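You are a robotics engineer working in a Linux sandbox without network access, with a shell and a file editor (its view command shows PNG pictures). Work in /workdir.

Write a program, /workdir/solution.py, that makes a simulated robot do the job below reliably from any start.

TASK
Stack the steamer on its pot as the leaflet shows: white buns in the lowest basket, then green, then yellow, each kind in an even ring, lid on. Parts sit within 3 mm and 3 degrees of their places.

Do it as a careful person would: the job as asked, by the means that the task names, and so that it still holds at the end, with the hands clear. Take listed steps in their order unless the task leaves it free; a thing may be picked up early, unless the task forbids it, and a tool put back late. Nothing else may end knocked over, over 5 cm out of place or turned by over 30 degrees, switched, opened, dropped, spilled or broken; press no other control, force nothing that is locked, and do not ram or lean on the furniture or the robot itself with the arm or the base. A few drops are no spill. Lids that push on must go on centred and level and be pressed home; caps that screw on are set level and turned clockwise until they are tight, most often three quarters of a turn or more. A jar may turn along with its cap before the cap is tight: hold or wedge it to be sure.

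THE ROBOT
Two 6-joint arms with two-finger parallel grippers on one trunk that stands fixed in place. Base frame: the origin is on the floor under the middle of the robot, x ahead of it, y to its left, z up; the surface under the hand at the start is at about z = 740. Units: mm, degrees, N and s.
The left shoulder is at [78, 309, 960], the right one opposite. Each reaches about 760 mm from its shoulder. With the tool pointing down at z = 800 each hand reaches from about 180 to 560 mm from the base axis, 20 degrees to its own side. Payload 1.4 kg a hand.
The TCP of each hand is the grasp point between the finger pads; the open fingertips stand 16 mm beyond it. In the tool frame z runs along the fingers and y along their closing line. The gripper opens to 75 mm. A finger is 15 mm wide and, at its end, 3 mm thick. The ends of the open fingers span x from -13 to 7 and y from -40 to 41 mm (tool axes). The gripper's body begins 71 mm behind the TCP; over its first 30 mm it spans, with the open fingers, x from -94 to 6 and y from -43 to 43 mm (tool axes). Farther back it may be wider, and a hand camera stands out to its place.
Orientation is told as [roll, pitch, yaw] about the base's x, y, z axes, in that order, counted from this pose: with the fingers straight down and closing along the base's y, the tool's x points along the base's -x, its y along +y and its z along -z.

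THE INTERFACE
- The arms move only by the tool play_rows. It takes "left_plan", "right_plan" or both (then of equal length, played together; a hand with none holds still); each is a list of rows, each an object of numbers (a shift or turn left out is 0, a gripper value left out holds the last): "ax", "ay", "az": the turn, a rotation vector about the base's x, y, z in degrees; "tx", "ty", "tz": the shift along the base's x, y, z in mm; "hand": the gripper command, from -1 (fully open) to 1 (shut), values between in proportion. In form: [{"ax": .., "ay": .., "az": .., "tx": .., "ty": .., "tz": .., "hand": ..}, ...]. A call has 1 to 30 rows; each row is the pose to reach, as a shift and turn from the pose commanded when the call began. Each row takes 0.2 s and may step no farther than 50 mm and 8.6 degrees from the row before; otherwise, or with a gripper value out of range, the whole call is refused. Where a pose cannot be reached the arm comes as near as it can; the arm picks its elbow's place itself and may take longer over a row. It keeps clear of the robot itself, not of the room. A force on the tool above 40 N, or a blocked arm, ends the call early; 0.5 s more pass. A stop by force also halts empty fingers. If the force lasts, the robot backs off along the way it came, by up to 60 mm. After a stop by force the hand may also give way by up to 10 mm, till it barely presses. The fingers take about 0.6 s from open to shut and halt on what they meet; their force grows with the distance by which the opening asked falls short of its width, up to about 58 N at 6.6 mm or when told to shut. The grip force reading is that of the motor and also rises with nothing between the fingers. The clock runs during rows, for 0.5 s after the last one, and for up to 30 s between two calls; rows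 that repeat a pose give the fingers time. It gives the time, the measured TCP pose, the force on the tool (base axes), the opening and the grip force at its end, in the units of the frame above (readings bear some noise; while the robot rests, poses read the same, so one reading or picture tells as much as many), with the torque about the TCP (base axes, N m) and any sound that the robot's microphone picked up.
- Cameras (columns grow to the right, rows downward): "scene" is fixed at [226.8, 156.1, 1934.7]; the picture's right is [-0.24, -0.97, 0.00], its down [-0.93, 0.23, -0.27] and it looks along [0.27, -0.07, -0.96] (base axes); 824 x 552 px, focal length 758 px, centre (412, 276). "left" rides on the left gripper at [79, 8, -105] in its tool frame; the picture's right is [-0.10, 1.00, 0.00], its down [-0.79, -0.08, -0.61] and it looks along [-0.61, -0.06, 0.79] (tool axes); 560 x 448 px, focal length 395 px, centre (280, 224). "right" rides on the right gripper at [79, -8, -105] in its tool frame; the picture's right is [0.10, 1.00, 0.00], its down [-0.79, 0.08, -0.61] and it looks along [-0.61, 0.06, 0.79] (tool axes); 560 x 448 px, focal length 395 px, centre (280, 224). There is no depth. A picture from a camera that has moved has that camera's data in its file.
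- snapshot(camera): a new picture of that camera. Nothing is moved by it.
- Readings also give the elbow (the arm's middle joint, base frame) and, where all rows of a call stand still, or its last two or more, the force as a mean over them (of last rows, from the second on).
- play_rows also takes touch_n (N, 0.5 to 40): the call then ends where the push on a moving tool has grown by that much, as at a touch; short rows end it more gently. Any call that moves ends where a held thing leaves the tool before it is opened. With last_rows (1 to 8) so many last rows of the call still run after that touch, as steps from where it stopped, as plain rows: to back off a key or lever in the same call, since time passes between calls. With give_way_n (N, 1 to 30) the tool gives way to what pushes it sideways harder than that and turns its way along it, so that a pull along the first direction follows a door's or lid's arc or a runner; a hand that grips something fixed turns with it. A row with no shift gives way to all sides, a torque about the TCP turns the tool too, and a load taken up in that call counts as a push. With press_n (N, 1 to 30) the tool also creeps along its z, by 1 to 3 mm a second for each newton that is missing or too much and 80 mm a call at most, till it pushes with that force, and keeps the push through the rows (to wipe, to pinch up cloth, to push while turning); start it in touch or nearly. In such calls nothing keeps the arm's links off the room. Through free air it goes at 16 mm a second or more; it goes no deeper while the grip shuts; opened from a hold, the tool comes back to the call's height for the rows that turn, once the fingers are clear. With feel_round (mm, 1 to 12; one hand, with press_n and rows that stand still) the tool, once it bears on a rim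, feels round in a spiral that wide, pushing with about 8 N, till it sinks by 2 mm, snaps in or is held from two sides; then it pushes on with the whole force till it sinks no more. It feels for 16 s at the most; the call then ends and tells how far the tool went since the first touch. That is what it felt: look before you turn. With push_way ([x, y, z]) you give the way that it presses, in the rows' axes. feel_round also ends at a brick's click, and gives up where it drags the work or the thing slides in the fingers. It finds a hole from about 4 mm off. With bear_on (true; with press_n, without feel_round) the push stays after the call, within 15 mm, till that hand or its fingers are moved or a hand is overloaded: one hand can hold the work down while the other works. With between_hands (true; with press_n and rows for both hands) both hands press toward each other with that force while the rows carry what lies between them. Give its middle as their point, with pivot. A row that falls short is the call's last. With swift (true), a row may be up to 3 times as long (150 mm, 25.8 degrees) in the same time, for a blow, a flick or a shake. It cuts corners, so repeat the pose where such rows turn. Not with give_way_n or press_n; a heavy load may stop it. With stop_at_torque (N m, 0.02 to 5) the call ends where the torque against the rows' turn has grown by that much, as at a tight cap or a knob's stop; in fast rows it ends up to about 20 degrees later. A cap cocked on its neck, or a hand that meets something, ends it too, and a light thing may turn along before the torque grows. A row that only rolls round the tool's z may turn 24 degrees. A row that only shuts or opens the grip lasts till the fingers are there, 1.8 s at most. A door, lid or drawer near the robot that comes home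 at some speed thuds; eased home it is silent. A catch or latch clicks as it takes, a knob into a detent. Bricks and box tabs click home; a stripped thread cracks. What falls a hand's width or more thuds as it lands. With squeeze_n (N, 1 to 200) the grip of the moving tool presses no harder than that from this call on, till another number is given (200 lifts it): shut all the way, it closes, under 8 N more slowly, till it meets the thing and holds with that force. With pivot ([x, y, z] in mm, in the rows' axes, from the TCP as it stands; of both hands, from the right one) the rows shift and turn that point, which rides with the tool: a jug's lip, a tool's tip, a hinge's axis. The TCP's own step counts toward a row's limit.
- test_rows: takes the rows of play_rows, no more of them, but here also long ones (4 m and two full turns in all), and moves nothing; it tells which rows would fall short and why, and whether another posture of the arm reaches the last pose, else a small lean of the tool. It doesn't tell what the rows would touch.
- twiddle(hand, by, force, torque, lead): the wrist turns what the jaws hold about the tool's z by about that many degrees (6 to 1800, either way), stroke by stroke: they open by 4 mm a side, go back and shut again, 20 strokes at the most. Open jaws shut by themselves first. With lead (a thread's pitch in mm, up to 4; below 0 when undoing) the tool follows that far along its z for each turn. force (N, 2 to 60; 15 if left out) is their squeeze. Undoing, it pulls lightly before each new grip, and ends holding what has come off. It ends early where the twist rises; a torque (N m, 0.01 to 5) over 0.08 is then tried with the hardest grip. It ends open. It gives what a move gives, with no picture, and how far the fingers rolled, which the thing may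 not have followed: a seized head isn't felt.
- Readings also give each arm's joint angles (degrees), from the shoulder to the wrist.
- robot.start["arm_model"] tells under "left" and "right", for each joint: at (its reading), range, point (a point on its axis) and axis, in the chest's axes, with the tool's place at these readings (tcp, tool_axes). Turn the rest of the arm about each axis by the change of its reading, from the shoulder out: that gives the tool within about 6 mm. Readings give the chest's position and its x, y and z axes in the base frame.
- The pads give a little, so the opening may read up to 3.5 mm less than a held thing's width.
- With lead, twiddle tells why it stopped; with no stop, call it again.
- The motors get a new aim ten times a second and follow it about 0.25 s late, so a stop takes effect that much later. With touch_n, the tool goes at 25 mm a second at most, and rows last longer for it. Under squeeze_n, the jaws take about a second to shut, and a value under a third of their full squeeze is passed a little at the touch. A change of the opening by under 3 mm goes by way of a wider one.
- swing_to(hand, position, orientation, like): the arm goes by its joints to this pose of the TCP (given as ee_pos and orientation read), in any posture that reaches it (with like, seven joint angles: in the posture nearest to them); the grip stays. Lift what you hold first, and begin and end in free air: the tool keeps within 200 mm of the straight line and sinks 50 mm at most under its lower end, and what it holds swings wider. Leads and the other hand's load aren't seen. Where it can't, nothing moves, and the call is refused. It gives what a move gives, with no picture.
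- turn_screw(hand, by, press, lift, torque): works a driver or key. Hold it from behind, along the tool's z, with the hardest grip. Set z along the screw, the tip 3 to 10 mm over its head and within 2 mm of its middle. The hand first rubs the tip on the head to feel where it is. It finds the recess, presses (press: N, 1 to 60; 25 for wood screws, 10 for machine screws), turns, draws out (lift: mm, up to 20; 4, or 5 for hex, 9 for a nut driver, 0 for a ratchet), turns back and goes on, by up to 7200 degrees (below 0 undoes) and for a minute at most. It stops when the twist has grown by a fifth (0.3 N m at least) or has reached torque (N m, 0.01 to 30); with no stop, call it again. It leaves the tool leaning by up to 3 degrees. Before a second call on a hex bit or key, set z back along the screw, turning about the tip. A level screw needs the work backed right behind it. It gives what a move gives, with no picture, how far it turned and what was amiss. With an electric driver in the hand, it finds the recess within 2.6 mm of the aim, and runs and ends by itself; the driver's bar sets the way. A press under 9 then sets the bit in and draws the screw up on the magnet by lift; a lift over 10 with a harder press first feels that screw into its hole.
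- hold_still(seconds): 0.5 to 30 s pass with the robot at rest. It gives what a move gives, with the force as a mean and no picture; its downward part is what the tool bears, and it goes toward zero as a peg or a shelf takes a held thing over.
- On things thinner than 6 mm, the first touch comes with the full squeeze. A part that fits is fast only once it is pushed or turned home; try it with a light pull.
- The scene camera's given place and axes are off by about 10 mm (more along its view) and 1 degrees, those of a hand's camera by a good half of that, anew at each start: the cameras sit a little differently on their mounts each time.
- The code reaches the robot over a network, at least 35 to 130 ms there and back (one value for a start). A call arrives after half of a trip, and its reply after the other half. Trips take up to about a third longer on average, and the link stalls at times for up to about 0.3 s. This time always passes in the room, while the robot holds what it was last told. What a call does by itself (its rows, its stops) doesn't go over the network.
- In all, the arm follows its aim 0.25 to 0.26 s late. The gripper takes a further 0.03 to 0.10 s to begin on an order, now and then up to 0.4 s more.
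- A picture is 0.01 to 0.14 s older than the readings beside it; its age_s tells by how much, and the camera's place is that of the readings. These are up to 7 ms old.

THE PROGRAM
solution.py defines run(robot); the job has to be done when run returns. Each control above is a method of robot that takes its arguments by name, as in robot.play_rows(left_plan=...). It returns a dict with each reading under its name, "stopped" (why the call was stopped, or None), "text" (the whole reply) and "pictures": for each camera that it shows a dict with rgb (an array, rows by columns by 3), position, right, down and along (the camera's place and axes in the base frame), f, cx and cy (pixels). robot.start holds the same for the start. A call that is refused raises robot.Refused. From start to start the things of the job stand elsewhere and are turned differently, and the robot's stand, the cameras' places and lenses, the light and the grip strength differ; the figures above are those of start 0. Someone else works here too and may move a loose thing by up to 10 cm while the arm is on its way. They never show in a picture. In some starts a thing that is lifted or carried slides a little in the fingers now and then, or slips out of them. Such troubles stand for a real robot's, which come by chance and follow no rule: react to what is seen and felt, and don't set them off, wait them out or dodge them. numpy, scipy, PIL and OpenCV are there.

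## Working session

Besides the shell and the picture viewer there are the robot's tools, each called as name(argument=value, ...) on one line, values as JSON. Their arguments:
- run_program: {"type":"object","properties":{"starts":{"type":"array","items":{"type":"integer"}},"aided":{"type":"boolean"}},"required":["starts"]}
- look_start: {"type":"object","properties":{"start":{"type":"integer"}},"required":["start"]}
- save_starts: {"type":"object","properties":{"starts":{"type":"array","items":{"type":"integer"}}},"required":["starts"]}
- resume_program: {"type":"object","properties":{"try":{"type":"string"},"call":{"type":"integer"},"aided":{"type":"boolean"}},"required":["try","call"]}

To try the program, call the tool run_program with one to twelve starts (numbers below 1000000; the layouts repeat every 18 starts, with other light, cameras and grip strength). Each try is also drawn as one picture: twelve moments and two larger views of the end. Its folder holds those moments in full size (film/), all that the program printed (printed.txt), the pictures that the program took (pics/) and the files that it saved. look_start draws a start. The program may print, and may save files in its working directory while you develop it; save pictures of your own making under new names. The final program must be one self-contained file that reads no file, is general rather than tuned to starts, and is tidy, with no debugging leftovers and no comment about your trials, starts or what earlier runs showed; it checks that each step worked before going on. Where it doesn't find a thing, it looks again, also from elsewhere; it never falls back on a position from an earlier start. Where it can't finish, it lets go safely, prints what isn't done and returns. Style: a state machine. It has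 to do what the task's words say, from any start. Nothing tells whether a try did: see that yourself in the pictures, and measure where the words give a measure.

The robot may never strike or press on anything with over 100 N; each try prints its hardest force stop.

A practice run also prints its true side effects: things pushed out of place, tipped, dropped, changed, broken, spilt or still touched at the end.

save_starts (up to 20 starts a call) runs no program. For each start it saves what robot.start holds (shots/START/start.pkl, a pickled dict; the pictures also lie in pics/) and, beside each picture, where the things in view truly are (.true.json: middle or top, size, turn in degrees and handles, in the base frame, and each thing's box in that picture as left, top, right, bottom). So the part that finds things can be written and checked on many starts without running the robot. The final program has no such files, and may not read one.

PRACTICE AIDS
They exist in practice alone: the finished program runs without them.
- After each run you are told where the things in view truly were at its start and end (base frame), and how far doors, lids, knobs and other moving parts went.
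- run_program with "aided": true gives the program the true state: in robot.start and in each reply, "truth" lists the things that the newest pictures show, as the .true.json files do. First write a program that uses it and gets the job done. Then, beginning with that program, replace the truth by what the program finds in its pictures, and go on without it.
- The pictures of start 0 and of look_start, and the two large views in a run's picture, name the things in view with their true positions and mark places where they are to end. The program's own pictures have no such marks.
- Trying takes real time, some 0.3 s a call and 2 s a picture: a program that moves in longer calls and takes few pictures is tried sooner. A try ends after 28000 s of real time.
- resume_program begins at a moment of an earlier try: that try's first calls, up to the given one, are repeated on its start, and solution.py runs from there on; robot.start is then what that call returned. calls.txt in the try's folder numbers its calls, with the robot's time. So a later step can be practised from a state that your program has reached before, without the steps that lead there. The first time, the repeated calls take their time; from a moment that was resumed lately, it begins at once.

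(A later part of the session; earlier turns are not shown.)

```bash
cd /workdir; cat dev/src/a_head.py; cat dev/src/f_world.py
```

```text
"""Stacks a bamboo steamer on its pot and fills it as its leaflet shows.

The arms' readings are some degrees off, so every picture of a known part
refines a model of each arm's error, and every grasp and set-down is aimed
from a picture taken just before it. Units: mm, degrees, N.
"""
from contextlib import suppress
from itertools import chain, islice, product

import cv2
import numpy as np
from scipy.spatial.transform import Rotation

UP = np.array([0.0, 0.0, 1.0])
TOOL_DOWN = np.diag([-1.0, 1.0, -1.0])
HANDS = ("left", "right")

# The parts. Outlines are (radius, height) pairs.
TABLE_Z = 740.0
TRAY_FLOOR = 4.0
POT_HEIGHT, POT_RIM = 75.0, (63.5, 81.0)
BASKET_HEIGHT, BASKET_RIM = 54.0, (64.0, 70.0)
BUN_OUTLINE = np.array([(11.1, 0), (13.8, 1.5), (15.6, 4), (16.6, 7), (16.8, 10), (16.1, 13.5),
                        (14.5, 17), (11.9, 20.6), (8.6, 23.8), (3.3, 28.7)], float)
DUMPLING_OUTLINE = np.array([(13, 0), (14.5, 2), (15.4, 7), (15.4, 25), (3, 30)], float)
OUTLINES = {"white": BUN_OUTLINE, "green": BUN_OUTLINE, "yellow": DUMPLING_OUTLINE}
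BUN_MIDDLE, FILLING_RADIUS = 13.0, 11.5
TIPPED_TILTS = {"white": (54.0, 99.0, 134.0), "green": (54.0, 99.0, 134.0), "yellow": (92.0, 158.0)}
TRAY_SIDE, TRAY_HEIGHT = 300.0, 12.0
FOOT, BASKET_DEPTH, BEVEL = 7.0, 43.0, 0.8
LID_EDGE, LID_BAR, LID_HEIGHT = 24.0, 45.5, 51.0
WEAVE_DEPTH, WEAVE_PERIOD, WEAVE_ANGLE = 2.0, 25.75, 45.0
POT_HANDLE_DROP, POT_HANDLE_TUBE = 17.2, 4.2
POT_HANDLE = dict(start=80.0, reach=107.8, half=27.9, corner=14.2)
WAISTS = {"white": 10.0, "green": 10.0, "yellow": 15.0}
RIMS = {"pot": POT_RIM, "basket": BASKET_RIM, "lid": BASKET_RIM}
MIDDLES = {"pot": POT_HEIGHT, "basket": BASKET_HEIGHT, "lid": LID_EDGE, **dict.fromkeys(OUTLINES, BUN_MIDDLE)}

# The leaflet: each basket's kind of bun, their number and their ring's radius.
LAYERS = (("white", 5, 38.2), ("green", 5, 38.2), ("yellow", 4, 34.8))

# The robot. A finger's edge is (x, thickness, z) in the tool's frame.
FINGER_EDGE = np.array([(6.1, 21.5, -45.8), (5.7, 7.5, -11.2), (6.0, 2.4, 16.1), (4.8, 0, 16),
                        (-7.9, 0, 15.8), (-45, 1.6, -29.1)])
PADS = np.array([-2.0, 0.0, 7.0])
LINK_MASSES = (1.2, 1.0, 0.5, 0.9)
ELBOW_RANGE = (6.0, 140.0)
PARKING = (36.0, 220.0, 1000.0, -3.0)
TRUNK_FRONT, TRUNK_SIDE, ROOM_SIDE = 70.0, 170.0, 660.0
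PLATE_FRONT, PLATE_SIDE, PLATE_TOP, PLATE_BOTTOM = 165.0, 445.0, 858.0, 818.0


# ---------------------------------------------------------------- geometry

def turn(rotvec):
    """Matrix of a rotation vector in degrees."""
    return Rotation.from_rotvec(rotvec, degrees=True).as_matrix()


def about(axis, degrees):
    """Matrices of turns about the x, y or z axis."""
    a = np.radians(degrees)
    i, j = (axis + 1) % 3, (axis + 2) % 3
    matrix = np.zeros(np.shape(a) + (3, 3))
    matrix[..., axis, axis] = 1
    matrix[..., i, i] = matrix[..., j, j] = np.cos(a)
    matrix[..., j, i], matrix[..., i, j] = np.sin(a), -np.sin(a)
    return matrix


def apply(matrices, vectors):
    return (matrices @ np.asarray(vectors)[..., None])[..., 0]


def rotvec_of(matrix):
    return Rotation.from_matrix(matrix).as_rotvec(degrees=True)


def tool_axes(yaw, lean, roll=0.0):
    """Tool orientation whose fingers lean from the vertical toward the heading yaw."""
    return about(2, yaw) @ about(1, -lean) @ about(0, roll) @ TOOL_DOWN


def tilt_to(axis):
    """The least turn that takes the vertical to an axis."""
    across = np.cross(UP, axis)
    return turn(np.degrees(np.arctan2(np.linalg.norm(across), axis[2])) * unit(across + 1e-12))


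def unit(v):
    return v / np.linalg.norm(v, axis=-1, keepdims=True)


def heading(degrees):
    a = np.radians(degrees)
    return np.stack([np.cos(a), np.sin(a), np.zeros_like(a)], -1)


def bearing(v):
    return float(np.degrees(np.arctan2(v[1], v[0])))


def wrap(angle, period=360.0):
    return (angle + period / 2) % period - period / 2


def ramp(x, low, high):
    return np.clip((x - low) / (high - low), 0.0, 1.0)



# ---------------------------------------------------------------- the things on the table

class Thing:
    """A part whose middle (for the round parts, that of the top edge) and heading the belief tracks.

    A bun is doubted while it may be a false find or may lie tipped.
    """

    def __init__(self, belief, kind, middle):
        self.belief, self.kind, self.axis = belief, kind, UP
        self.failed_grips, self.plain_headings, self.sightings, self.doubted = [], 0, 0, False
        self.indices = belief.add(np.r_[middle, 0], [100, 100, 30, 500])

    @property
    def middle(self):
        return self.belief.mean[self.indices[:3]]

    @property
    def yaw(self):
        return self.belief.mean[self.indices[3]]

    @property
    def tipped(self):
        return self.kind in OUTLINES and self.axis[2] < 1

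    def apart(self, point):
        return np.linalg.norm((self.middle - point)[..., :2], axis=-1)

    def suppose(self, middle, yaw):
        """Takes in where a hand has just left it."""
        self.belief.correct(self.indices, lambda values: values - np.r_[middle, yaw], np.diag([4, 4, 3, 6.0]) ** 2)

    def stands_at(self, z, spread):
        """Takes in the height of the surface under it; returns whether that agrees with the pictures."""
        middle = z + height_of_middle(self.kind, self.axis)
        return self.belief.correct(self.indices[2:3], lambda values: values - middle, np.eye(1) * spread ** 2, 12) < 12


class Sighting:
    """A fit in its camera's own frame, so that it stays true while the belief changes."""

    def __init__(self, hand, view, kind, fit, yaw=None):
        self.hand, self.angles, self.kind = hand, hand.angles, kind
        self.place, self.axis = (fit.origin - view.position) @ view.axes, fit.axis @ view.axes
        self.heading = None if yaw is None else heading(yaw) @ view.axes
        self.plain = self.place[2] < 330 and unit(view.position - fit.origin)[2] > 0.65
        self.telling = kind in OUTLINES or fit.seen > (0.45 if self.plain else 0.7)
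        size = 3 if kind in OUTLINES else 6
        frame = np.kron(np.eye(size // 3), view.axes)
        known = fit.information[:size, :size] + np.diag([1e-3, 1e-3, 1e-3, 1, 1, 1][:size])
        self.noise = frame.T @ np.linalg.inv(known) @ frame + np.diag(([0.04] * 3 + [3e-6] * 3)[:size])
        self.noise[:3, :3] += np.outer(self.place, self.place) * (0.008 if kind in OUTLINES else 0.002) ** 2

    @property
    def middle(self):
        position, axes = self.hand.camera(self.angles)
        return position + axes @ self.place

    @property
    def upward(self):
        return self.hand.camera(self.angles)[1] @ self.axis

    def correct(self, thing, gate=25.0):
        """Corrects the belief by this sighting of a thing, unless the two disagree."""
        level = len(self.noise) == 6 and thing.axis[2] == 1
        size = 6 if level else 3

        def misfit(values):
            position, axes = self.hand.camera(self.angles, values[:, :-4])
            shift = np.einsum("ni,nij->nj", values[:, -4:-1] - position, axes) - self.place
            return np.c_[shift, np.cross(self.axis, axes[:, 2])] if level else shift

        def misturn(values):
            way = self.hand.camera(self.angles, values[:, :-4])[1] @ self.heading
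            turned = np.degrees(np.arctan2(way[:, 1], way[:, 0])) - values[:, -1]
            return (wrap(turned[0], 180) + wrap(turned - turned[0], 180))[:, None]

        indices = np.r_[self.hand.model.indices, thing.indices]
        surprise = thing.belief.correct(indices, misfit, self.noise[:size, :size], gate)
        if surprise > gate:
            dbg('   surprise', thing.kind, np.round(thing.middle, 1), np.round(self.middle - thing.middle, 1), round(surprise), np.round(self.upward, 3))  #DBG
            return False
        thing.sightings += 1
        if self.heading is not None:
            noise = np.eye(1) * (0.3 if self.plain else 4.0) ** 2
            thing.plain_headings += self.plain
            if thing.belief.correct(indices, misturn, noise, 20) > 20:
                dbg('   turned', thing.kind, thing.yaw, misturn(thing.belief.mean[indices][None]))  #DBG
                thing.belief.loosen(thing.indices[3:], 20.0)
                thing.belief.correct(indices, misturn, noise)
        return True


def outside(beyond, above):
    """Distance from a solid, given how far beside it and how far above it a point is."""
    return np.hypot(np.maximum(beyond, 0), np.maximum(above, 0)) + np.minimum(np.maximum(beyond, above), 0)


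class World:
    """What is known of the table: trays, loose things, and the top part of the stack."""

    CELL = 4.0
    CELLS = np.stack(np.broadcast_arrays(np.arange(100, 900, CELL)[None], np.arange(-720, 860, CELL)[:, None],
                                         TABLE_Z + TRAY_HEIGHT / 2), -1)

    def __init__(self):
        self.belief = Belief()
        self.things, self.trays = [], []
        self.top, self.layers = None, 0
        self.table, self.blocked = np.zeros(self.CELLS.shape[:2]), []

    def of_kind(self, kind):
        return [thing for thing in self.things if thing.kind == kind and thing is not self.top]

    def add(self, kind, middle):
        self.things.append(Thing(self.belief, kind, middle))
        return self.things[-1]

    def forget(self, *things):
        self.things = [thing for thing in self.things if thing not in things]

    def in_stack(self, point):
        return self.top is not None and self.top.apart(point) < BASKET_RIM[0]

    def on_top(self):
        """The things that lie in or on the top part of the stack."""
        return [thing for thing in self.things if thing is not self.top and self.in_stack(thing.middle)]

    def uncovered(self):
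        """All things but the top of the stack while a basket or the lid lies on it."""
        covered = any(thing.kind in RIMS for thing in self.on_top())
        return [thing for thing in self.things if not (covered and thing is self.top)]

    def shortfall(self, kind):
        """How many parts of a kind that are not covered yet have no known place."""
        counts = {bun: count for bun, count, _ in LAYERS[max(self.layers - 1, 0):]}
        counts.update(pot=self.top is None, basket=len(LAYERS) - self.layers, lid=self.layers <= len(LAYERS))
        return max(counts.get(kind, 0), 0) - len(self.of_kind(kind))

    def missing(self):
        return [kind for kind in MIDDLES if self.shortfall(kind) > 0]

    def pile_on(self, thing):
        """Makes a part the top of the stack and forgets what it covers."""
        self.forget(self.top, *(other for other in self.on_top() if other is not thing))
        self.top, self.layers = thing, self.layers + 1

    # -- surfaces

    def map_surfaces(self, views):
        """Finds the trays and the bare table in several views."""
        tray, table, weight = np.zeros((3,) + self.table.shape)
        for view in views:
            light, red, yellow = np.moveaxis(view.sample(view.colours, view.project(self.CELLS)), -1, 0)
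            sure = view.sees(self.CELLS) * (np.linalg.norm(self.CELLS - view.position, axis=-1) / 400) ** -4
            tray += sure * ((red < -0.09) & (abs(yellow) < 0.2))
            table += sure * ((abs(red) < 0.07) & (abs(yellow) < 0.12) & (light > -0.7))
            weight += sure
        self.table = table / (weight + 0.02)
        votes = ((tray - table) / (weight + 0.02)).astype(np.float32)
        side, pivot = int(TRAY_SIDE / self.CELL), (votes.shape[1] / 2, votes.shape[0] / 2)
        self.trays = []
        while len(self.trays) < 2:
            options = []
            for yaw in np.arange(-45, 45, 1.0):
                back = cv2.getRotationMatrix2D(pivot, -yaw, 1.0)
                back[:, 2] -= back[:, :2] @ [100, 0]
                turned = cv2.warpAffine(votes, back, (votes.shape[1] + 200, votes.shape[0]),
                                        flags=cv2.INTER_LINEAR | cv2.WARP_INVERSE_MAP)
                _, best, _, at = cv2.minMaxLoc(cv2.blur(turned, (side, side)))
                options.append((best, yaw, back @ np.r_[at, 1]))
            best, yaw, at = max(options, key=lambda option: option[0])
            if best < 0.08:
                break
            self.trays.append((self.CELLS[0, 0] + np.r_[at * self.CELL, 0], about(2, yaw)))
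            votes[self.beyond_tray(self.CELLS, self.trays[-1]) < 15] = -1

    @staticmethod
    def beyond_tray(points, tray):
        return abs((points - tray[0]) @ tray[1][:, :2]).max(-1) - TRAY_SIDE / 2

    def surface(self, point):
        """The height of what a thing stands on at a place, and how sure that is."""
        if self.in_stack(point):
            return self.top.middle[2] - BASKET_DEPTH, 0.6
        beyond = min((self.beyond_tray(point, tray) for tray in self.trays), default=0.0)
        if abs(beyond) < 8:
            return TABLE_Z + TRAY_FLOOR / 2, 2.5
        return TABLE_Z + TRAY_FLOOR * (beyond < 0), 0.5

    def bare(self, point, radius):
        """Whether a part of some radius can stand at a place on the table or on a tray."""
        beyond = min((self.beyond_tray(point, tray) for tray in self.trays), default=np.inf)
        table = self.table[np.linalg.norm((self.CELLS - point)[..., :2], axis=-1) < radius + 23].mean()
        return (all(np.hypot(*(point - other)[:2]) > radius + 40 for other in self.blocked)
                and ((beyond < -radius - 25 and table < 0.25) or (beyond > radius + 20 and table > 0.8)))

    def by_leaflet(self, points):
        """How deep points lie in the room where the leaflet may stand, which leans back behind the pot."""
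        pots = [self.top] if self.top else self.of_kind("pot")
        x, y, z = np.moveaxis(points - np.r_[pots[0].middle[:2] if pots else (500, 130), TABLE_Z], -1, 0)
        return np.maximum(x - 150 - 0.3 * z, 0) * (abs(y) < 360) * (z < 330)

    def solids(self, without, berth):
        """Upright rings and discs as (centre, inner radius, outer radius, top, rounding).

        Baskets are hollow where no berth is asked for, which is kept from the stack.
        """
        for thing in self.things:
            middle = thing.middle
            if thing is without:
                continue
            if thing.kind == "yellow" or thing.tipped:
                yield middle, -99, 11, middle[2] + 11, 5
            elif thing.kind in OUTLINES:
                yield middle, -99, 0, middle[2] - 2.5, 16.8
            elif thing.kind == "basket":
                inner = BASKET_RIM[0] if berth is None else -99
                yield middle, inner, BASKET_RIM[1], middle[2], berth if berth and thing is self.top else 0
            elif thing.kind == "lid":
                yield middle, -99, BASKET_RIM[1], middle[2] + 4, 0
                yield middle, -99, 24, middle[2] + LID_HEIGHT - LID_EDGE, 0
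            if thing.kind == "pot" or thing is self.top:
                yield middle, *POT_RIM, TABLE_Z + POT_HEIGHT, 0
                for side in (-12, 12, 168, 192):
                    yield middle + 92 * heading(thing.yaw + side), -99, 18, TABLE_Z + POT_HEIGHT - POT_HANDLE_DROP, 5

    def clearance(self, points, radii, arms, without=None, rise=0.0, berth=0.0):
        """The least distance of each set of balls, which may yet rise, from the things.

        Flat surfaces count as twice as far.
        """
        trunk = outside(points[..., 0] - TRUNK_FRONT, abs(points[..., 1]) - TRUNK_SIDE) - radii
        plate = outside(outside(points[..., 0] - PLATE_FRONT, abs(points[..., 1]) - PLATE_SIDE),
                        np.maximum(points[..., 2] - PLATE_TOP, PLATE_BOTTOM - rise - points[..., 2])) - radii - 12
        gaps = np.minimum(np.minimum(trunk, plate), 2 * (points[..., 2] - TABLE_Z - radii))
        low, high = (bound(points.reshape(-1, 3), axis=0) for bound in (np.min, np.max))
        for tray in self.trays:
            beyond = self.beyond_tray(points, tray)
            floor = 2 * (outside(beyond, points[..., 2] - TABLE_Z - TRAY_FLOOR) - radii)
            rim = outside(abs(beyond + 4) - 5, points[..., 2] - TABLE_Z - TRAY_HEIGHT) - radii
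            gaps = np.minimum(gaps, np.minimum(floor, rim))
        for centre, inner, outer, top, rounding in [*arms, *self.solids(without, berth)]:
            if np.all(abs(np.clip(centre, low, high) - centre)[:2] < outer + 60) and low[2] < top + 80:
                radius = np.hypot(points[..., 0] - centre[0], points[..., 1] - centre[1])
                beyond = np.maximum(inner - radius, radius - outer)
                gaps = np.minimum(gaps, outside(beyond, points[..., 2] - top) - rounding - radii)
        return gaps.min(-1)

    # -- seeing

    def hidden(self, eyes, points):
        """Whether the robot's plate or the stack stands between eyes and points beside it."""
        line = points + np.multiply.outer(np.linspace(0, 1, 30), eyes - points)
        x, y, z = np.moveaxis(line, -1, 0)
        blocked = (x < PLATE_FRONT + 8) & (abs(y) < PLATE_SIDE) & (z > PLATE_BOTTOM - 8) & (z < PLATE_TOP + 8)
        if self.top:
            blocked |= ((self.top.apart(line) < POT_RIM[1] + 10) & (z < self.top.middle[2])
                        & (self.top.apart(points) > POT_RIM[1] + 10))
        return blocked.any(0)

    def shows(self, view, points):
        """Whether a view would show buns at these points well."""
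        whole = view.sees(points[:, None] + rim_points(25, 0, 6)).all(1)
        return whole & (np.linalg.norm(points - view.position, axis=1) < 450) & ~self.hidden(view.position, points)

    def see(self, hand, view, wide=False, lost=()):
        """Updates the belief from a view; returns the things that it shows. Buns of lost kinds may lie tipped."""
        sightings = []
        for thing in self.uncovered():
            if thing.kind in RIMS and view.sees(thing.middle + rim_points(BASKET_RIM[1], 0)).mean() > 0.3:
                sightings += self._sight_known(hand, view, thing)
        if wide:
            sightings += self._sight_others(hand, view, sightings)
        seen = self._take_in(sightings, view)
        hand.aim(view)

        def in_the_open(point):
            return (130 < point[0] < 800 and np.linalg.norm(point - view.position) < 650
                    and all(thing.apart(point) > 70 for thing in self.things if thing.kind in RIMS))

        seen += self._take_in([Sighting(hand, view, kind, fit) for kind in OUTLINES for fit in find_buns(
            view, kind, TABLE_Z + TRAY_FLOOR / 2, in_the_open, self.of_kind(kind), kind in lost)], view)
        hand.aim(view)
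        return seen

    def see_inside(self, hand, view, kind, lost):
        """Updates the buns of a kind in the top basket; returns those that the view shows."""
        view.keep(self.top.middle + rim_points(BASKET_RIM[0] + 1, 0, 48))
        fits = find_buns(view, kind, self.top.middle[2] - BASKET_DEPTH, self.in_stack, self.of_kind(kind),
                         kind in lost, 0.1, 0.4)
        return self._take_in([Sighting(hand, view, kind, fit) for fit in fits], view)

    @staticmethod
    def _rim(view, kind, middle, axis, least_seen):
        for reach in (14.0, 28.0):
            fit = fit_rim(view, RIMS[kind], middle, axis, reach)
            if fit.seen < least_seen or fit.support > 0.72 or np.linalg.norm(middle - view.position) > 280:
                break
        if fit.seen < least_seen or fit.support < 0.72:
            return None
        rings = np.vstack([circle(view, fit, radius)[0] for radius in (np.mean(RIMS[kind]), RIMS[kind][0] - 4)])
        yellow = np.percentile(view.sample(view.colours, view.project(rings))[view.sees(rings), 2], 70)
        return fit if (yellow < 0.11) == (kind == "pot") else None

    def _sight_known(self, hand, view, thing):
        fit = self._rim(view, thing.kind, thing.middle, thing.axis, 0.28)
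        if fit is None or abs(fit.origin[2] - thing.middle[2]) > 20:
            return []
        return [Sighting(hand, view, thing.kind, fit, YAW_FINDERS[thing.kind](view, fit))]

    def _sight_others(self, hand, view, known):
        """Searches the whole view for the stack's top, for a part on it, and for baskets and the lid on the table."""
        levels, found = [("pot", TABLE_Z + POT_HEIGHT)], []
        if self.top:
            following = "basket" if self.layers < len(LAYERS) else "lid"
            levels = [(self.top.kind, self.top.middle[2]), (following, self.top.middle[2] + MIDDLES[following] - FOOT)]
        for kind, z in levels + [(kind, TABLE_Z + TRAY_FLOOR / 2 + MIDDLES[kind]) for kind in ("basket", "lid")]:
            spots = islice(rim_spots(view, RIMS[kind], z, view.on_plane(np.array([280, 150.0]), z), 280), 40)
            for spot in islice((spot for spot in spots if all(
                    np.linalg.norm((spot - other.middle)[:2]) > 100 for other in known + found)), 5):
                fit = self._rim(view, kind, spot, UP, 0.5)
                if fit and abs(fit.origin[2] - z) < 35 and (kind == "lid") == (weave_yaw(view, fit) is not None):
                    found.append(Sighting(hand, view, kind, fit, YAW_FINDERS[kind](view, fit)))
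        return found

    def _common_shift(self, sightings):
        """The shift that brings the most sightings onto known things, a short one being favoured."""
        shifts = np.reshape([thing.middle - middle for kind, middle in [(one.kind, one.middle) for one in sightings]
                             for thing in self.things if thing.kind == kind], (-1, 3))
        options = np.vstack([np.zeros(3), shifts])
        votes = np.exp(-np.square(options[:, None] - shifts).sum(-1) / 15 ** 2).sum(1)
        return options[np.argmax(votes - np.linalg.norm(options, axis=1) / 25)]

    def _take_in(self, sightings, view):
        """Matches sightings with known things, the nearest first; the others are moved or new things."""
        seen, doubtful = [], []

        def nearest(sighting, shift=0.0):
            middle = sighting.middle + shift
            return min(((np.linalg.norm((thing.middle - middle) * [1, 1, 2]), thing) for thing in self.uncovered()
                        if thing.kind == sighting.kind and thing not in seen),
                       key=lambda pair: pair[0], default=(np.inf, None))

        while sightings:
            shift = 0.0 if seen else self._common_shift(sightings)
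            sighting = min(sightings, key=lambda one: nearest(one, shift)[0])
            sightings.remove(sighting)
            distance, thing = nearest(sighting, shift)
            if distance < 60 and sighting.correct(thing):
                seen.append(thing)
            elif sighting.telling or distance > 60:
                doubtful.append(sighting)
        for sighting in doubtful:
            distance, thing = nearest(sighting)
            if distance < 110 and self._may_have_moved(thing, sighting, distance, view):
                dbg('   moved', thing.kind, thing.middle.round(1), sighting.middle.round(1))  #DBG
                self._move(thing, sighting, distance)
                seen.append(thing)
            else:
                thing = self.add(sighting.kind, sighting.middle)
                thing.doubted = thing.kind in OUTLINES
                if self._place(thing, sighting) and all(
                        other is thing or np.linalg.norm(other.middle - thing.middle) > 20
                        for other in self.of_kind(thing.kind)):
                    seen.append(thing)
                else:
                    self.forget(thing)
        return seen

    def _may_have_moved(self, thing, sighting, distance, view):
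        if thing.kind in RIMS:
            return thing is not self.top or abs(sighting.middle[2] - thing.middle[2]) < 25
        return distance < 24 or (self.shortfall(thing.kind) <= 0 and view.sees(thing.middle[None]).all()
                                 and self.in_stack(thing.middle) == self.in_stack(sighting.middle))

    def _move(self, thing, sighting, distance):
        """Sets anew a thing that shows that far from its place; a slight miss of the stack may be the arm's."""
        riders, before, yaw = self.on_top() if thing is self.top else [], thing.middle, thing.yaw
        if thing is self.top:
            self.belief.loosen(thing.indices, [1.5, 1.5, 0, 0.5] if distance < 6 else [30, 30, 0, distance])
            sighting.hand.model.doubt()
        else:
            self.belief.loosen(thing.indices, [30, 30, 5, distance])
        thing.doubted |= thing.kind in OUTLINES and distance > 12
        self._place(thing, sighting)
        for rider in riders:
            self.belief.mean[rider.indices[:3]] = thing.middle + about(2, thing.yaw - yaw) @ (rider.middle - before)
            self.belief.loosen(rider.indices[:2], distance / 3)

    def _place(self, thing, sighting):
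        """Sets a new or moved thing by a sighting; returns whether such a thing can be there."""
        least_tilt = 45.0 if thing.kind in OUTLINES else 1.5
        tilted = sighting.upward[2] < np.cos(np.radians(least_tilt)) and self.trays and thing.kind != "pot"
        thing.axis = sighting.upward if tilted and thing is not self.top else UP
        if not sighting.correct(thing):
            return False
        if thing.kind == "pot":
            return thing.stands_at(TABLE_Z, 0.3)
        if thing.kind in RIMS and (thing.axis[2] < 1 or self.in_stack(thing.middle)):
            return True
        z, spread = self.surface(thing.middle)
        return thing.stands_at(z, spread + 1.5 * thing.doubted)
```

```bash
cd /workdir; sed -n 296,320p dev/src/h_job.py; cat dev/src/g_plan.py; cat dev/src/z_dev.py
```

```text
            self.aim_off = np.clip(self.aim_off - 0.4 * miss, -1.5, 1.5) if again else np.zeros(3)
            self.replaced.append(goal.offset)
        elif goal.kind in OUTLINES or goal.kind != (self.goal and self.goal.kind):
            self.aim_off = np.zeros(3)
        self.thing, self.grip, self.goal = thing, grip, goal
        self.takes, self.inspected = self.takes + 1, False
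        thing.failed_grips.append(grip[1])
        dbg('CHOSEN', name, thing.kind, thing.middle.round(1), 'tool', tool_text(grip[1]), 'goal', goal.middle.round(1), goal.yaw)  #DBG
        return self.approach

    def approach(self):
        """Brings the open hand over the chosen part and looks whether the grip still suits."""
        hand, world, thing, (offset, axes, _) = self.hand, self.world, self.thing, self.grip
        kind, planned, planned_yaw = thing.kind, thing.middle, thing.yaw
        rise = rise_at(world, kind, planned) + (0 if kind in OUTLINES else 20)
        hand.grip(opening_at(world, kind, planned))
        self.travel_to(planned + offset + rise * UP, axes)
        if thing not in self.look(inside=world.in_stack(planned)) and not self.inspected:
            return self.inspect
        body = hand.body(hand.model.solve(thing.middle + offset, axes)[0], hand.width)
        if (world.clearance(*body, thing, berth=berth_at(world, planned)) < -1.5 or thing.apart(planned) > 6
                or (kind in RIMS and abs(wrap(thing.yaw - planned_yaw, 180)) > 3)):
            thing.failed_grips.clear()
            return self.choose
        return self.take


# ---------------------------------------------------------------- planning

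YAWS = np.arange(0, 360, 6.0)[:, None]
OPEN_TO_TAKE = {"white": 50.0, "green": 50.0, "yellow": 48.0, "basket": 22.0, "lid": 30.0}
OPEN_TO_LEAVE = {"white": 40.0, "green": 40.0, "yellow": 40.0, "basket": 22.0, "lid": 30.0}
GRIPPED = {"white": 33.0, "green": 33.0, "yellow": 31.0, "basket": 6.0, "lid": 8.0}
SQUEEZE = {"white": 10, "green": 10, "yellow": 10, "basket": 40, "lid": 40}


def grips(kind, yaw, strained):
    """Ways to hold an upright part, by tool heading and variant: TCP from its middle, tool axes, awkwardness."""
    if kind == "lid":
        lean, roll = (grid.ravel() for grid in np.meshgrid(np.arange(-15, 31, 5.0), np.arange(-40, 41, 5.0)))
        axes = tool_axes(yaw + np.array([[90.0], [-90.0]]), lean, roll)
        return (LID_BAR - LID_EDGE) * UP - axes @ PADS, axes, 0.03 * abs(lean) + 0.03 * abs(roll)
    if kind == "basket":
        lean, side = (grid.ravel() for grid in np.meshgrid(np.arange(10, 36, 5.0), [1, -1]))
        axes = tool_axes(YAWS, lean)
        depth = 22.0
        pad_middle = depth * (np.tan(np.radians(39.5 - lean)) - np.tan(np.radians(lean))) / 2
        offsets = (np.mean(BASKET_RIM) * side[:, None] * axes[..., 1] - depth * UP - axes @ [-1, 0, 16]
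                   - pad_middle[:, None] * heading(YAWS))
        return offsets, axes, 0.06 * abs(lean - 20)
    # Leaning fingers reach past the bun's axis. At the end of the reach, a higher grip keeps the camera off the table.
    stances = [(lean, 0, 4 * ramp(lean, 15, 45)) for lean in np.r_[-35, -30, -23, -16, -10:46:5, 48:56:2.5]]
    stances += [(lean, higher, past) for lean in np.arange(53, 62, 2.0)
                for higher, past in ([(3, 4), (6, 4), (9, 4), (3, 1), (6, 1)] if strained else [(3, 4)])]
    lean, higher, past, roll = np.array([(*stance, roll) for stance in stances
                                         for roll in ([0] if kind == "yellow" else [0, -7, 7])]).T
    axes = tool_axes(YAWS, lean, roll)
    offsets = (WAISTS[kind] - BUN_MIDDLE + higher[:, None]) * UP - axes @ [0, 0, 10.5] + past[:, None] * heading(YAWS)
    lowest = (axes[..., 2, :] @ finger_points(OPEN_TO_TAKE[kind]).T).min(-1) + offsets[..., 2] + BUN_MIDDLE
    offsets[..., 2] += np.maximum(2.8 - lowest, 0)
    awkward = 0.02 * abs(lean - 10) + 0.1 * np.maximum(-10 - lean, 0) + 0.25 * higher
    return offsets, axes, awkward + (lean > 50) * (4 - past)


def overhang(points, radii, margin):
    """How far each set of balls has to go forward to rise past the robot's plate by a margin."""
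    under = (points[..., 2] - radii < PLATE_TOP) & (abs(points[..., 1]) < PLATE_SIDE + margin)
    return (under * (PLATE_FRONT + margin + radii - points[..., 0])).max(-1, initial=0)


def berth_at(world, point):
    """The room that a hand leaves to the stack while it works at a point, or None where it works in the stack."""
    return None if world.in_stack(point) else 10.0


def rate(world, hand, kind, point, positions, axes, widths, without):
    """Merit and clearance of tool poses for a part at a point, which are reached from straight above."""
    rise = rise_at(world, kind, point)
    angles, ease = hand.model.solve(positions, axes)
    ease = np.minimum(ease, hand.model.solve(positions + rise * UP, axes)[1])
    clear, risk = np.full(ease.shape, -99.0), 0.004 * abs(angles[..., 5])
    reached = ease > 1
    if reached.any():
        body = hand.body(angles[reached], widths)
        clear[reached] = world.clearance(*body, without, rise, berth_at(world, point))
        risk[reached] += 0.05 * world.by_leaflet(body[0]).max(-1) + 0.04 * overhang(*body[:2], 32)
    return -6 * np.exp(-clear / 2.5) - 4 * np.exp(-np.maximum(ease, 0) / 8) - risk, clear


def rise_at(world, kind, point):
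    """How far above its place a part is brought before it is lowered."""
    if kind not in OUTLINES:
        return 26.0
    return BASKET_DEPTH + 10 if world.in_stack(point) else 40.0


def opening_at(world, kind, point):
    return OPEN_TO_LEAVE[kind] + 2 if kind in OUTLINES and world.in_stack(point) else OPEN_TO_TAKE[kind]


def plan_grip(world, hand, thing, middle, goal, goal_yaw, least, upright):
    """The best grip on a thing at middle with which it can be set down at goal, a given line of it being upright.

    It is the TCP from the middle, the tool's axes and that line, or None.
    """
    kind = thing.kind
    offsets, axes, awkward = grips(kind, thing.yaw, least < 2)
    tilt = tilt_to(upright)
    taking, clear = rate(world, hand, kind, middle, middle + offsets @ tilt.T, tilt @ axes,
                         (opening_at(world, kind, middle), GRIPPED[kind]), thing)
    taking[clear < least] = -np.inf
    taking -= world.hidden(middle + offsets @ tilt.T + 40 * UP + tilt @ axes @ hand.mount[0], middle)
    failures = sum(np.einsum("...ij,ij", tilt @ axes, failed) > 2.7 for failed in thing.failed_grips)
    taking -= np.where(failures > 1, np.inf, 5 * failures)
    if kind in OUTLINES:
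        askew = abs((tilt @ axes)[..., 1] @ thing.axis)
        taking -= np.where((askew > 0.2) & (upright[2] < 1), np.inf, 9 * askew)
    if np.isinf(taking).all():
        return None
    leaving = []
    for spin in [0] if goal_yaw is None else goal_yaw - thing.yaw + np.array([0, 180]):
        spun = about(2, spin)
        merit, clear = rate(world, hand, kind, goal, goal + offsets @ spun.T + UP, spun @ axes,
                            OPEN_TO_LEAVE[kind], thing)
        leaving.append(np.where(clear < least, -np.inf, merit))
    total = taking + (leaving[0].max(0) if goal_yaw is None else np.maximum(*leaving)) - awkward
    best = np.unravel_index(np.argmax(total), total.shape)
    return None if np.isinf(total[best]) else (tilt @ offsets[best], tilt @ axes[best], upright)


def plan_set_down(world, hand, goal, goal_yaw):
    """The best heading at which to set the held part down at goal, or None."""
    hold = hand.hold
    yaws = np.arange(0, 360, 3.0) if goal_yaw is None else goal_yaw + np.array([0, 180.0])
    axes = about(2, yaws) @ hold.axes.T
    merit, clear = rate(world, hand, hold.kind, goal, goal + UP - axes @ hold.middle, axes,
                        OPEN_TO_LEAVE[hold.kind], None)
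    merit -= 0.002 * np.linalg.norm(rotvec_of(axes @ hand.pose[1].T), axis=1)
    best = np.argmax(merit)
    dbg('  set-down yaw', yaws[best], 'clear', clear[best].round(1), 'tool', tool_text(axes[best]))  #DBG
    return yaws[best] if clear[best] > -2 else None


def viewpoints(world, hand, point, distance, slant, way=np.zeros(3)):
    """Some readings at which a point shows clear of the fingers, from about that distance, slant and way."""
    yaw, lean, roll, away = (grid.ravel() for grid in np.meshgrid(
        np.arange(0, 360, 10.0), np.arange(-22, 41, 7.0), [0, -12, 12.0], distance * np.array([0.9, 1, 1.15])))
    axes = tool_axes(yaw, lean, roll)
    aside = -0.3 * np.sign(hand.hold.middle[1]) if hand.hold and hand.hold.kind == "basket" else 0.0
    sight = axes @ hand.mount[1] @ unit(np.array([aside, -0.29, 1]))
    angles, ease = hand.model.solve(point - away[:, None] * sight - axes @ hand.mount[0], axes)
    merit = (-abs(np.degrees(np.arccos(-sight[:, 2])) - slant) / 10 - 4 * abs(away / distance - 1)
             - abs(angles - hand.angles).sum(1) / 150 - 9 * world.hidden(point - away[:, None] * sight, point)
             + 3 * sight @ way)
    for unreached in hand.unreached:
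        ease[abs(angles - unreached)[:, :3].max(1) < 8] = 0
    order = np.flatnonzero(ease > 5)[np.argsort(-merit[ease > 5])][:500]
    if len(order):
        body = hand.body(angles[order], 75.0, hand.hold)
        off_leaflet = world.by_leaflet(body[0]).max(1) <= np.clip(world.by_leaflet(point) - 50, 0, 50)
        over_table = (abs(body[0][..., 1]) + body[1]).max(1) < max(ROOM_SIDE, abs(point[1]) + 30)
        order = order[(world.clearance(*body) > 20) & off_leaflet & over_table]
    return [angles[order[rank]] for rank in (0, 5, 25, 100) if rank < len(order)]


def peeps(world, hand, view, position, axes, up):
    """Some readings beside and above a tool pose from which much of the stack's rim shows past the held part."""
    shifts = np.array([far * heading(way) + (up + more) * UP for far in np.arange(0, 201 + up, 15.0)
                       for way in np.arange(0, 360, 20.0) for more in (0, 30, 60)])
    rim = world.top.middle + rim_points(BASKET_RIM[1], 0)
    now = hand.pose
    shown = view.sees(now[0] + (rim - position - shifts[:, None]) @ axes @ now[1].T).mean(1)
    angles, ease = hand.model.solve(position + shifts, np.broadcast_to(axes, (len(shifts), 3, 3)))
    merit = np.minimum(shown, 0.8 if up else 0.55) - np.linalg.norm(shifts, axis=1) / 500
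    order = np.flatnonzero((ease > 0.5) & (shown > 0.35))
    order = order[np.argsort(-merit[order])][:60]
    if len(order):
        order = order[world.clearance(*hand.body(angles[order], hand.width, hand.hold)) > 12]
    if len(order): dbg('  peep', shifts[order[0]].round(), shown[order[0]])  #DBG
    return angles[order[::15]]


def column(hand, angles, top, pull, margin):
    """Readings that raise the tool to a height.

    It comes out from under the robot's plate, draws in where the reach ends and leans where a joint does.
    """
    position, axes = hand.model.tool(angles)
    position = position + [overhang(*hand.body(angles, hand.width, hand.hold)[:2], margin), 0, 0]
    heights = np.linspace(position[2], top, int((top - position[2]) / 25) + 2)[1:]
    inward = unit((hand.kinematics.base - position) * [1, 1, 0])
    stops = position * [1, 1, 0] + heights[:, None, None] * UP + np.arange(0, 300, 8.0)[:, None] * inward
    options = hand.model.solve(stops, axes)[0]
    first = np.argmax(options[..., 2] > 14, axis=1)
    raised = [*options[np.arange(len(heights)), first], options[-1, first[-1]:][:pull // 8 + 1][-1]]
    return [angles, *np.clip(raised, *hand.kinematics.limits.T)]


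def route(world, hand, goal):
    """A path of readings up, across and down that keeps clear of the things, or None."""
    start = hand.angles
    lowest = max(hand.model.tool(angles)[0][2] for angles in (start, goal))
    best, best_score = None, -np.inf
    for rise, style in product((0, 25, 55, 90, 130, 180, 240), ((0, 35), (100, 35), (0, 15))):
        up, down = (column(hand, angles, lowest + rise, *style) for angles in (start, goal))
        stops = np.array(up + down[::-1])
        path = np.vstack([np.linspace(a, b, int(abs(b - a).max() / 1.5) + 2)[:-1]
                          for a, b in zip(stops, stops[1:])] + [goal])
        clear = world.clearance(*hand.body(path, hand.width, hand.hold))
        gone = np.r_[0, np.cumsum(np.linalg.norm(np.diff(hand.model.tool(path)[0], axis=0), axis=1))]
        # Near its ends a path need not be much clearer than they are.
        score, least = ((clear - np.minimum(most, np.minimum(
            clear[0] + gain * gone, clear[-1] + gain * (gone[-1] - gone)) - 2)).min() for most, gain in ((22, 0.25), (8, 0.1)))
        if least > -2 and score > best_score:
            best, best_score = path, score
        if score >= 0:
            break
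    if best_score < -4: dbg('  route score', round(best_score, 1))  #DBG
    return best


# ---- development only
import pickle as _pickle, time as _time
_LOG = open('debug.txt', 'w'); _CALLS = [0, 0.0, None]; _N = [0]
_NM = {'white': 'pork bun', 'green': 'spinach bun', 'yellow': 'open dumpling', 'pot': 'steamer pot', 'basket': 'bamboo basket', 'lid': 'bamboo lid'}
def dbg(*a):
    print('[%d %.0f %.0f]' % (_CALLS[0], _CALLS[1], _time.process_time()), *a, file=_LOG, flush=True)
def tool_text(axes):
    z, y, x = Rotation.from_matrix(axes @ TOOL_DOWN).as_euler('ZYX', degrees=True)
    return '(%.0f %.0f %.0f)' % (z, -y, x)
class _Robot:
    def __init__(s, r): s.r = r; s.start = r.start; s.Refused = r.Refused; s.f = open('calls.pkl', 'wb'); _pickle.dump(('start', {}, _plain(r.start)), s.f)
    def __getattr__(s, n):
        def call(**k):
            o = getattr(s.r, n)(**k); _CALLS[0] += 1; _CALLS[1] = o.get('t', _CALLS[1]); _CALLS[2] = o.get('truth', _CALLS[2])
            if 't' in o: _CALLS[3:] = [o]
            if o.get('sound') or 'ound' in o.get('text', ''): dbg('SOUND', [l for l in o['text'].splitlines() if 'ound' in l])
            _pickle.dump((n, k, _plain(o)), s.f); s.f.flush(); return o
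        return call
def _plain(o):
    o = dict(o)
    if 'pictures' in o: o['pictures'] = {c: {k: v for k, v in p.items() if k != 'rgb'} for c, p in o['pictures'].items()}
    return o
def dbg_robot(r): return _Robot(r)
_VIEWS = open('views.pkl', 'wb')
def dbg_view(job, view):
    h = job.hand; _N[0] += 1
    _pickle.dump(dict(call=_CALLS[0], hand=h.name, f=view.f, position=view.position, axes=view.axes, grey=view.grey, width=h.width, angles=h.angles, pose=h.pose, mount=h.mount,
        hold=h.hold and dict(h.hold.__dict__), things=[(t.kind, t.middle, t.yaw, t.axis, t is job.world.top) for t in job.world.things], truth=_CALLS[2]), _VIEWS); _VIEWS.flush()
    job._before = h.pose
def dbg_seen(job, view, seen):
    p, R = job.hand.pose
    dbg(' look', job.hand.name, p.round(0), tool_text(R), 'jump', (p - job._before[0]).round(1), rotvec_of(R @ job._before[1].T).round(1), ''.join(t.kind[0] for t in seen))
    if _CALLS[2]:
        E = []
        for t in seen:
            c = [np.r_[x['centre'][:2], x['foot_top_z'][0] + MIDDLES[t.kind], x['yaw']] for x in _CALLS[2] if x['name'] == _NM[t.kind]]
            if c:
                c = min(c, key=lambda c: np.linalg.norm(c[:3] - t.middle))
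                if np.linalg.norm(c[:3] - t.middle) < 40 and job.world.in_stack(t.middle): E.append((t.kind[0], c.tolist(), (t.middle - c[:3]).round(1).tolist()) + ((round(float(wrap(t.yaw - c[3] - 90, 180)), 1),) if t.kind not in OUTLINES else ()))
        if E: dbg('   truth', *E)
def dbg_pose(job, tag, *more):
    h = job.hand; p, R = h.pose; o = _CALLS[3]
    dbg('  ' + tag, p.round(1), tool_text(R), 'w', h.width, o[h.name + '_gripper_force'], 'F', o[h.name + '_wrist_force'], 'lag', (h.commanded[0] - h.read[0]).round(1), *more, *([('held', (p + R @ h.hold.middle).round(1).tolist())] if h.hold else []))
def dbg_world(job):
    for t in job.world.things: dbg('  thing', t.kind, t.middle.round(1), round(t.yaw, 1))
    dbg('  trays', [(c.round(0).tolist(), round(bearing(m[:, 0]))) for c, m in job.world.trays])
    for h in job.hands.values(): dbg('  errors', h.name, job.world.belief.mean[h.model.indices].round(1).tolist(), h.mount[0].round(1), h.mount_support)
    _pickle.dump(dict(mean=job.world.belief.mean, cov=job.world.belief.cov, things=[(t.kind, t.indices) for t in job.world.things], trays=job.world.trays, table=job.world.table, mounts={n: h.mount for n, h in job.hands.items()}), open('world.pkl', 'wb'))
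def dbg_hook(job): pass
def dbg_after(job): pass
```

```bash
cd /workdir; cat dev/part.sh; cat dev/sh.py; grep -n "TROUBLE" runs/016_start70/printed.txt | head -40; ls runs/016_start70 | head
```

```text
#!/bin/bash
# dev/part.sh run from to [width]
grep '^\[' runs/$1/debug.txt | awk -F'[][ ]' -v a=$2 -v b=$3 '$2>=a && $2<=b' | grep -v "STATE" | sed -E 's/ +/ /g' | cut -c1-${4:-200}
"""sh.py cols scale run:call ... [raw]"""
import sys; sys.path.insert(0,'/workdir/dev')
from show import *
ims=[]; pre='015'
for a in sys.argv[3:]:
    if a=='raw': continue
    if ':' not in a: pre=a; continue
    s,c=a.split(':')
    for x in c.split(','):
        im=draw('/workdir/runs/%s_start%s'%(pre,s),int(x),'raw' not in sys.argv); cv2.putText(im,s,(500,20),0,0.7,(255,0,0),2); ims.append(im)
mont(ims,'/tmp/m.png',int(sys.argv[1]),float(sys.argv[2]))
calls.pkl
calls.txt
debug.txt
film
film.png
pics
printed.txt
solution.py
views.pkl
world.pkl
```

```bash
cd /workdir; grep -n "TROUBLE\|CHOSEN" runs/016_start70/debug.txt | cut -c1-150 | sed -n 12,50p
```

```text
386:[278 510 92] CHOSEN left basket [401.1 455.9 797.7] tool (18 20 0) goal [519.2  84.7 908.3] -1.9509150113508658
436:[310 558 101] CHOSEN left green [335.6  83.3 752.6] tool (-42 10 0) goal [488.9 108.6 878.8] None
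466:[330 594 240] CHOSEN left green [ 383.5 -278.7  756.6] tool (-48 53 -7) goal [486.9  63.8 878.4] None
496:[351 659 245] CHOSEN left green [488.5  64.4 878.6] tool (12 15 -7) goal [486.7  63.5 878.6] None
532:[374 694 248] CHOSEN left green [563.9 -60.2 756.7] tool (-24 48 7) goal [531.9 121.1 878.4] None
567:[398 742 257] CHOSEN right green [ 530.8 -456.6  752.5] tool (-18 15 0) goal [340.  16. 753.] None
595:[419 779 260] CHOSEN left green [339.9  15.3 753. ] tool (-96 40 0) goal [529.6  48.6 878.5] None
624:[438 810 268] CHOSEN left green [485.2  62.3 878.1] tool (24 15 -7) goal [486.9  63.8 878.5] None
657:[461 854 272] TROUBLE a bun was not where it had been seen 
661:[463 868 279] CHOSEN right green [ 750.3 -203.2  752.6] tool (-6 55 7) goal [340.  16. 753.] None
704:[496 918 283] CHOSEN left green [339.7  15.3 753. ] tool (-48 35 0) goal [556.8  83.9 878.2] None
744:[526 960 289] CHOSEN left green [559.3  85.  878.4] tool (0 35 0) goal [556.8  83.9 878.2] None
782:[553 999 293] CHOSEN left green [554.9  82.2 878.3] tool (0 30 -7) goal [556.8  83.9 878.2] None
815:[575 1029 296] CHOSEN left basket [563.2 286.3 797.2] tool (30 25 0) goal [518.7  85.  955.2] -1.9537188492270188
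872:[616 1115 319] CHOSEN left yellow [300.2 -82.5 752.7] tool (-150 20 0) goal [483.5  85.9 925.9] None
905:[641 1157 322] CHOSEN left yellow [ 462.2 -196.2  757. ] tool (-54 48 0) goal [520.1 119.6 925.2] None
941:[669 1203 324] CHOSEN left yellow [483.3  88.4 925.4] tool (-6 20 0) goal [484.2  86.4 925.5] None
976:[691 1233 331] TROUBLE the next part is not found or cannot be gripped 
1030:[836 1522 368] CHOSEN right yellow [ 543.3 -217.8  757. ] tool (12 15 0) goal [340.  16. 753.] None
1057:[856 1556 369] CHOSEN left yellow [339.3  16.  753. ] tool (-96 45 0) goal [520.  119.8 925.1] None
1078:[871 1587 371] TROUBLE the part does not get down to its place 
1098:[882 1602 372] CHOSEN left yellow [483.6 287.4 757. ] tool (-48 45 0) goal [520.2 119.9 925.3] None
1119:[896 1624 373] TROUBLE the part does not get down to its place 
1138:[905 1636 374] CHOSEN left yellow [483.4 287.6 757. ] tool (-48 45 0) goal [520.3 120.  925.3] None
1158:[918 1657 375] TROUBLE the part does not get down to its place 
1177:[927 1669 377] CHOSEN left yellow [483.4 287.9 757. ] tool (-48 45 0) goal [520.3 120.  925.4] None
1197:[940 1691 378] TROUBLE the part does not get down to its place 
1218:[952 1706 380] CHOSEN left yellow [483.9 287.2 757. ] tool (-48 45 0) goal [520.3 120.1 925.4] None
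1239:[967 1731 381] TROUBLE the part does not get down to its place 
1261:[980 1748 383] CHOSEN left yellow [483.8 287.2 757. ] tool (-48 45 0) goal [520.4 120.2 925.5] None
1281:[993 1770 385] TROUBLE the part does not get down to its place 
1302:[1004 1785 386] CHOSEN left yellow [484.  287.5 757. ] tool (-48 45 0) goal [520.5 120.2 925.5] None
1326:[1021 1809 388] TROUBLE the part does not get down to its place 
1344:[1030 1822 390] CHOSEN left yellow [483.9 287.3 757. ] tool (-48 45 0) goal [520.5 120.2 925.5] None
1364:[1043 1844 391] TROUBLE the part does not get down to its place 
1383:[1053 1857 392] CHOSEN left yellow [484.1 287.4 757. ] tool (-48 45 0) goal [520.5 120.2 925.5] None
1407:[1069 1882 394] TROUBLE the part does not get down to its place 
1432:[1085 1902 396] CHOSEN left yellow [485.5 288.1 757.1] tool (-48 45 0) goal [520.5 120.3 925.5] None
1455:[1100 1927 398] TROUBLE the part does not get down to its place 
```

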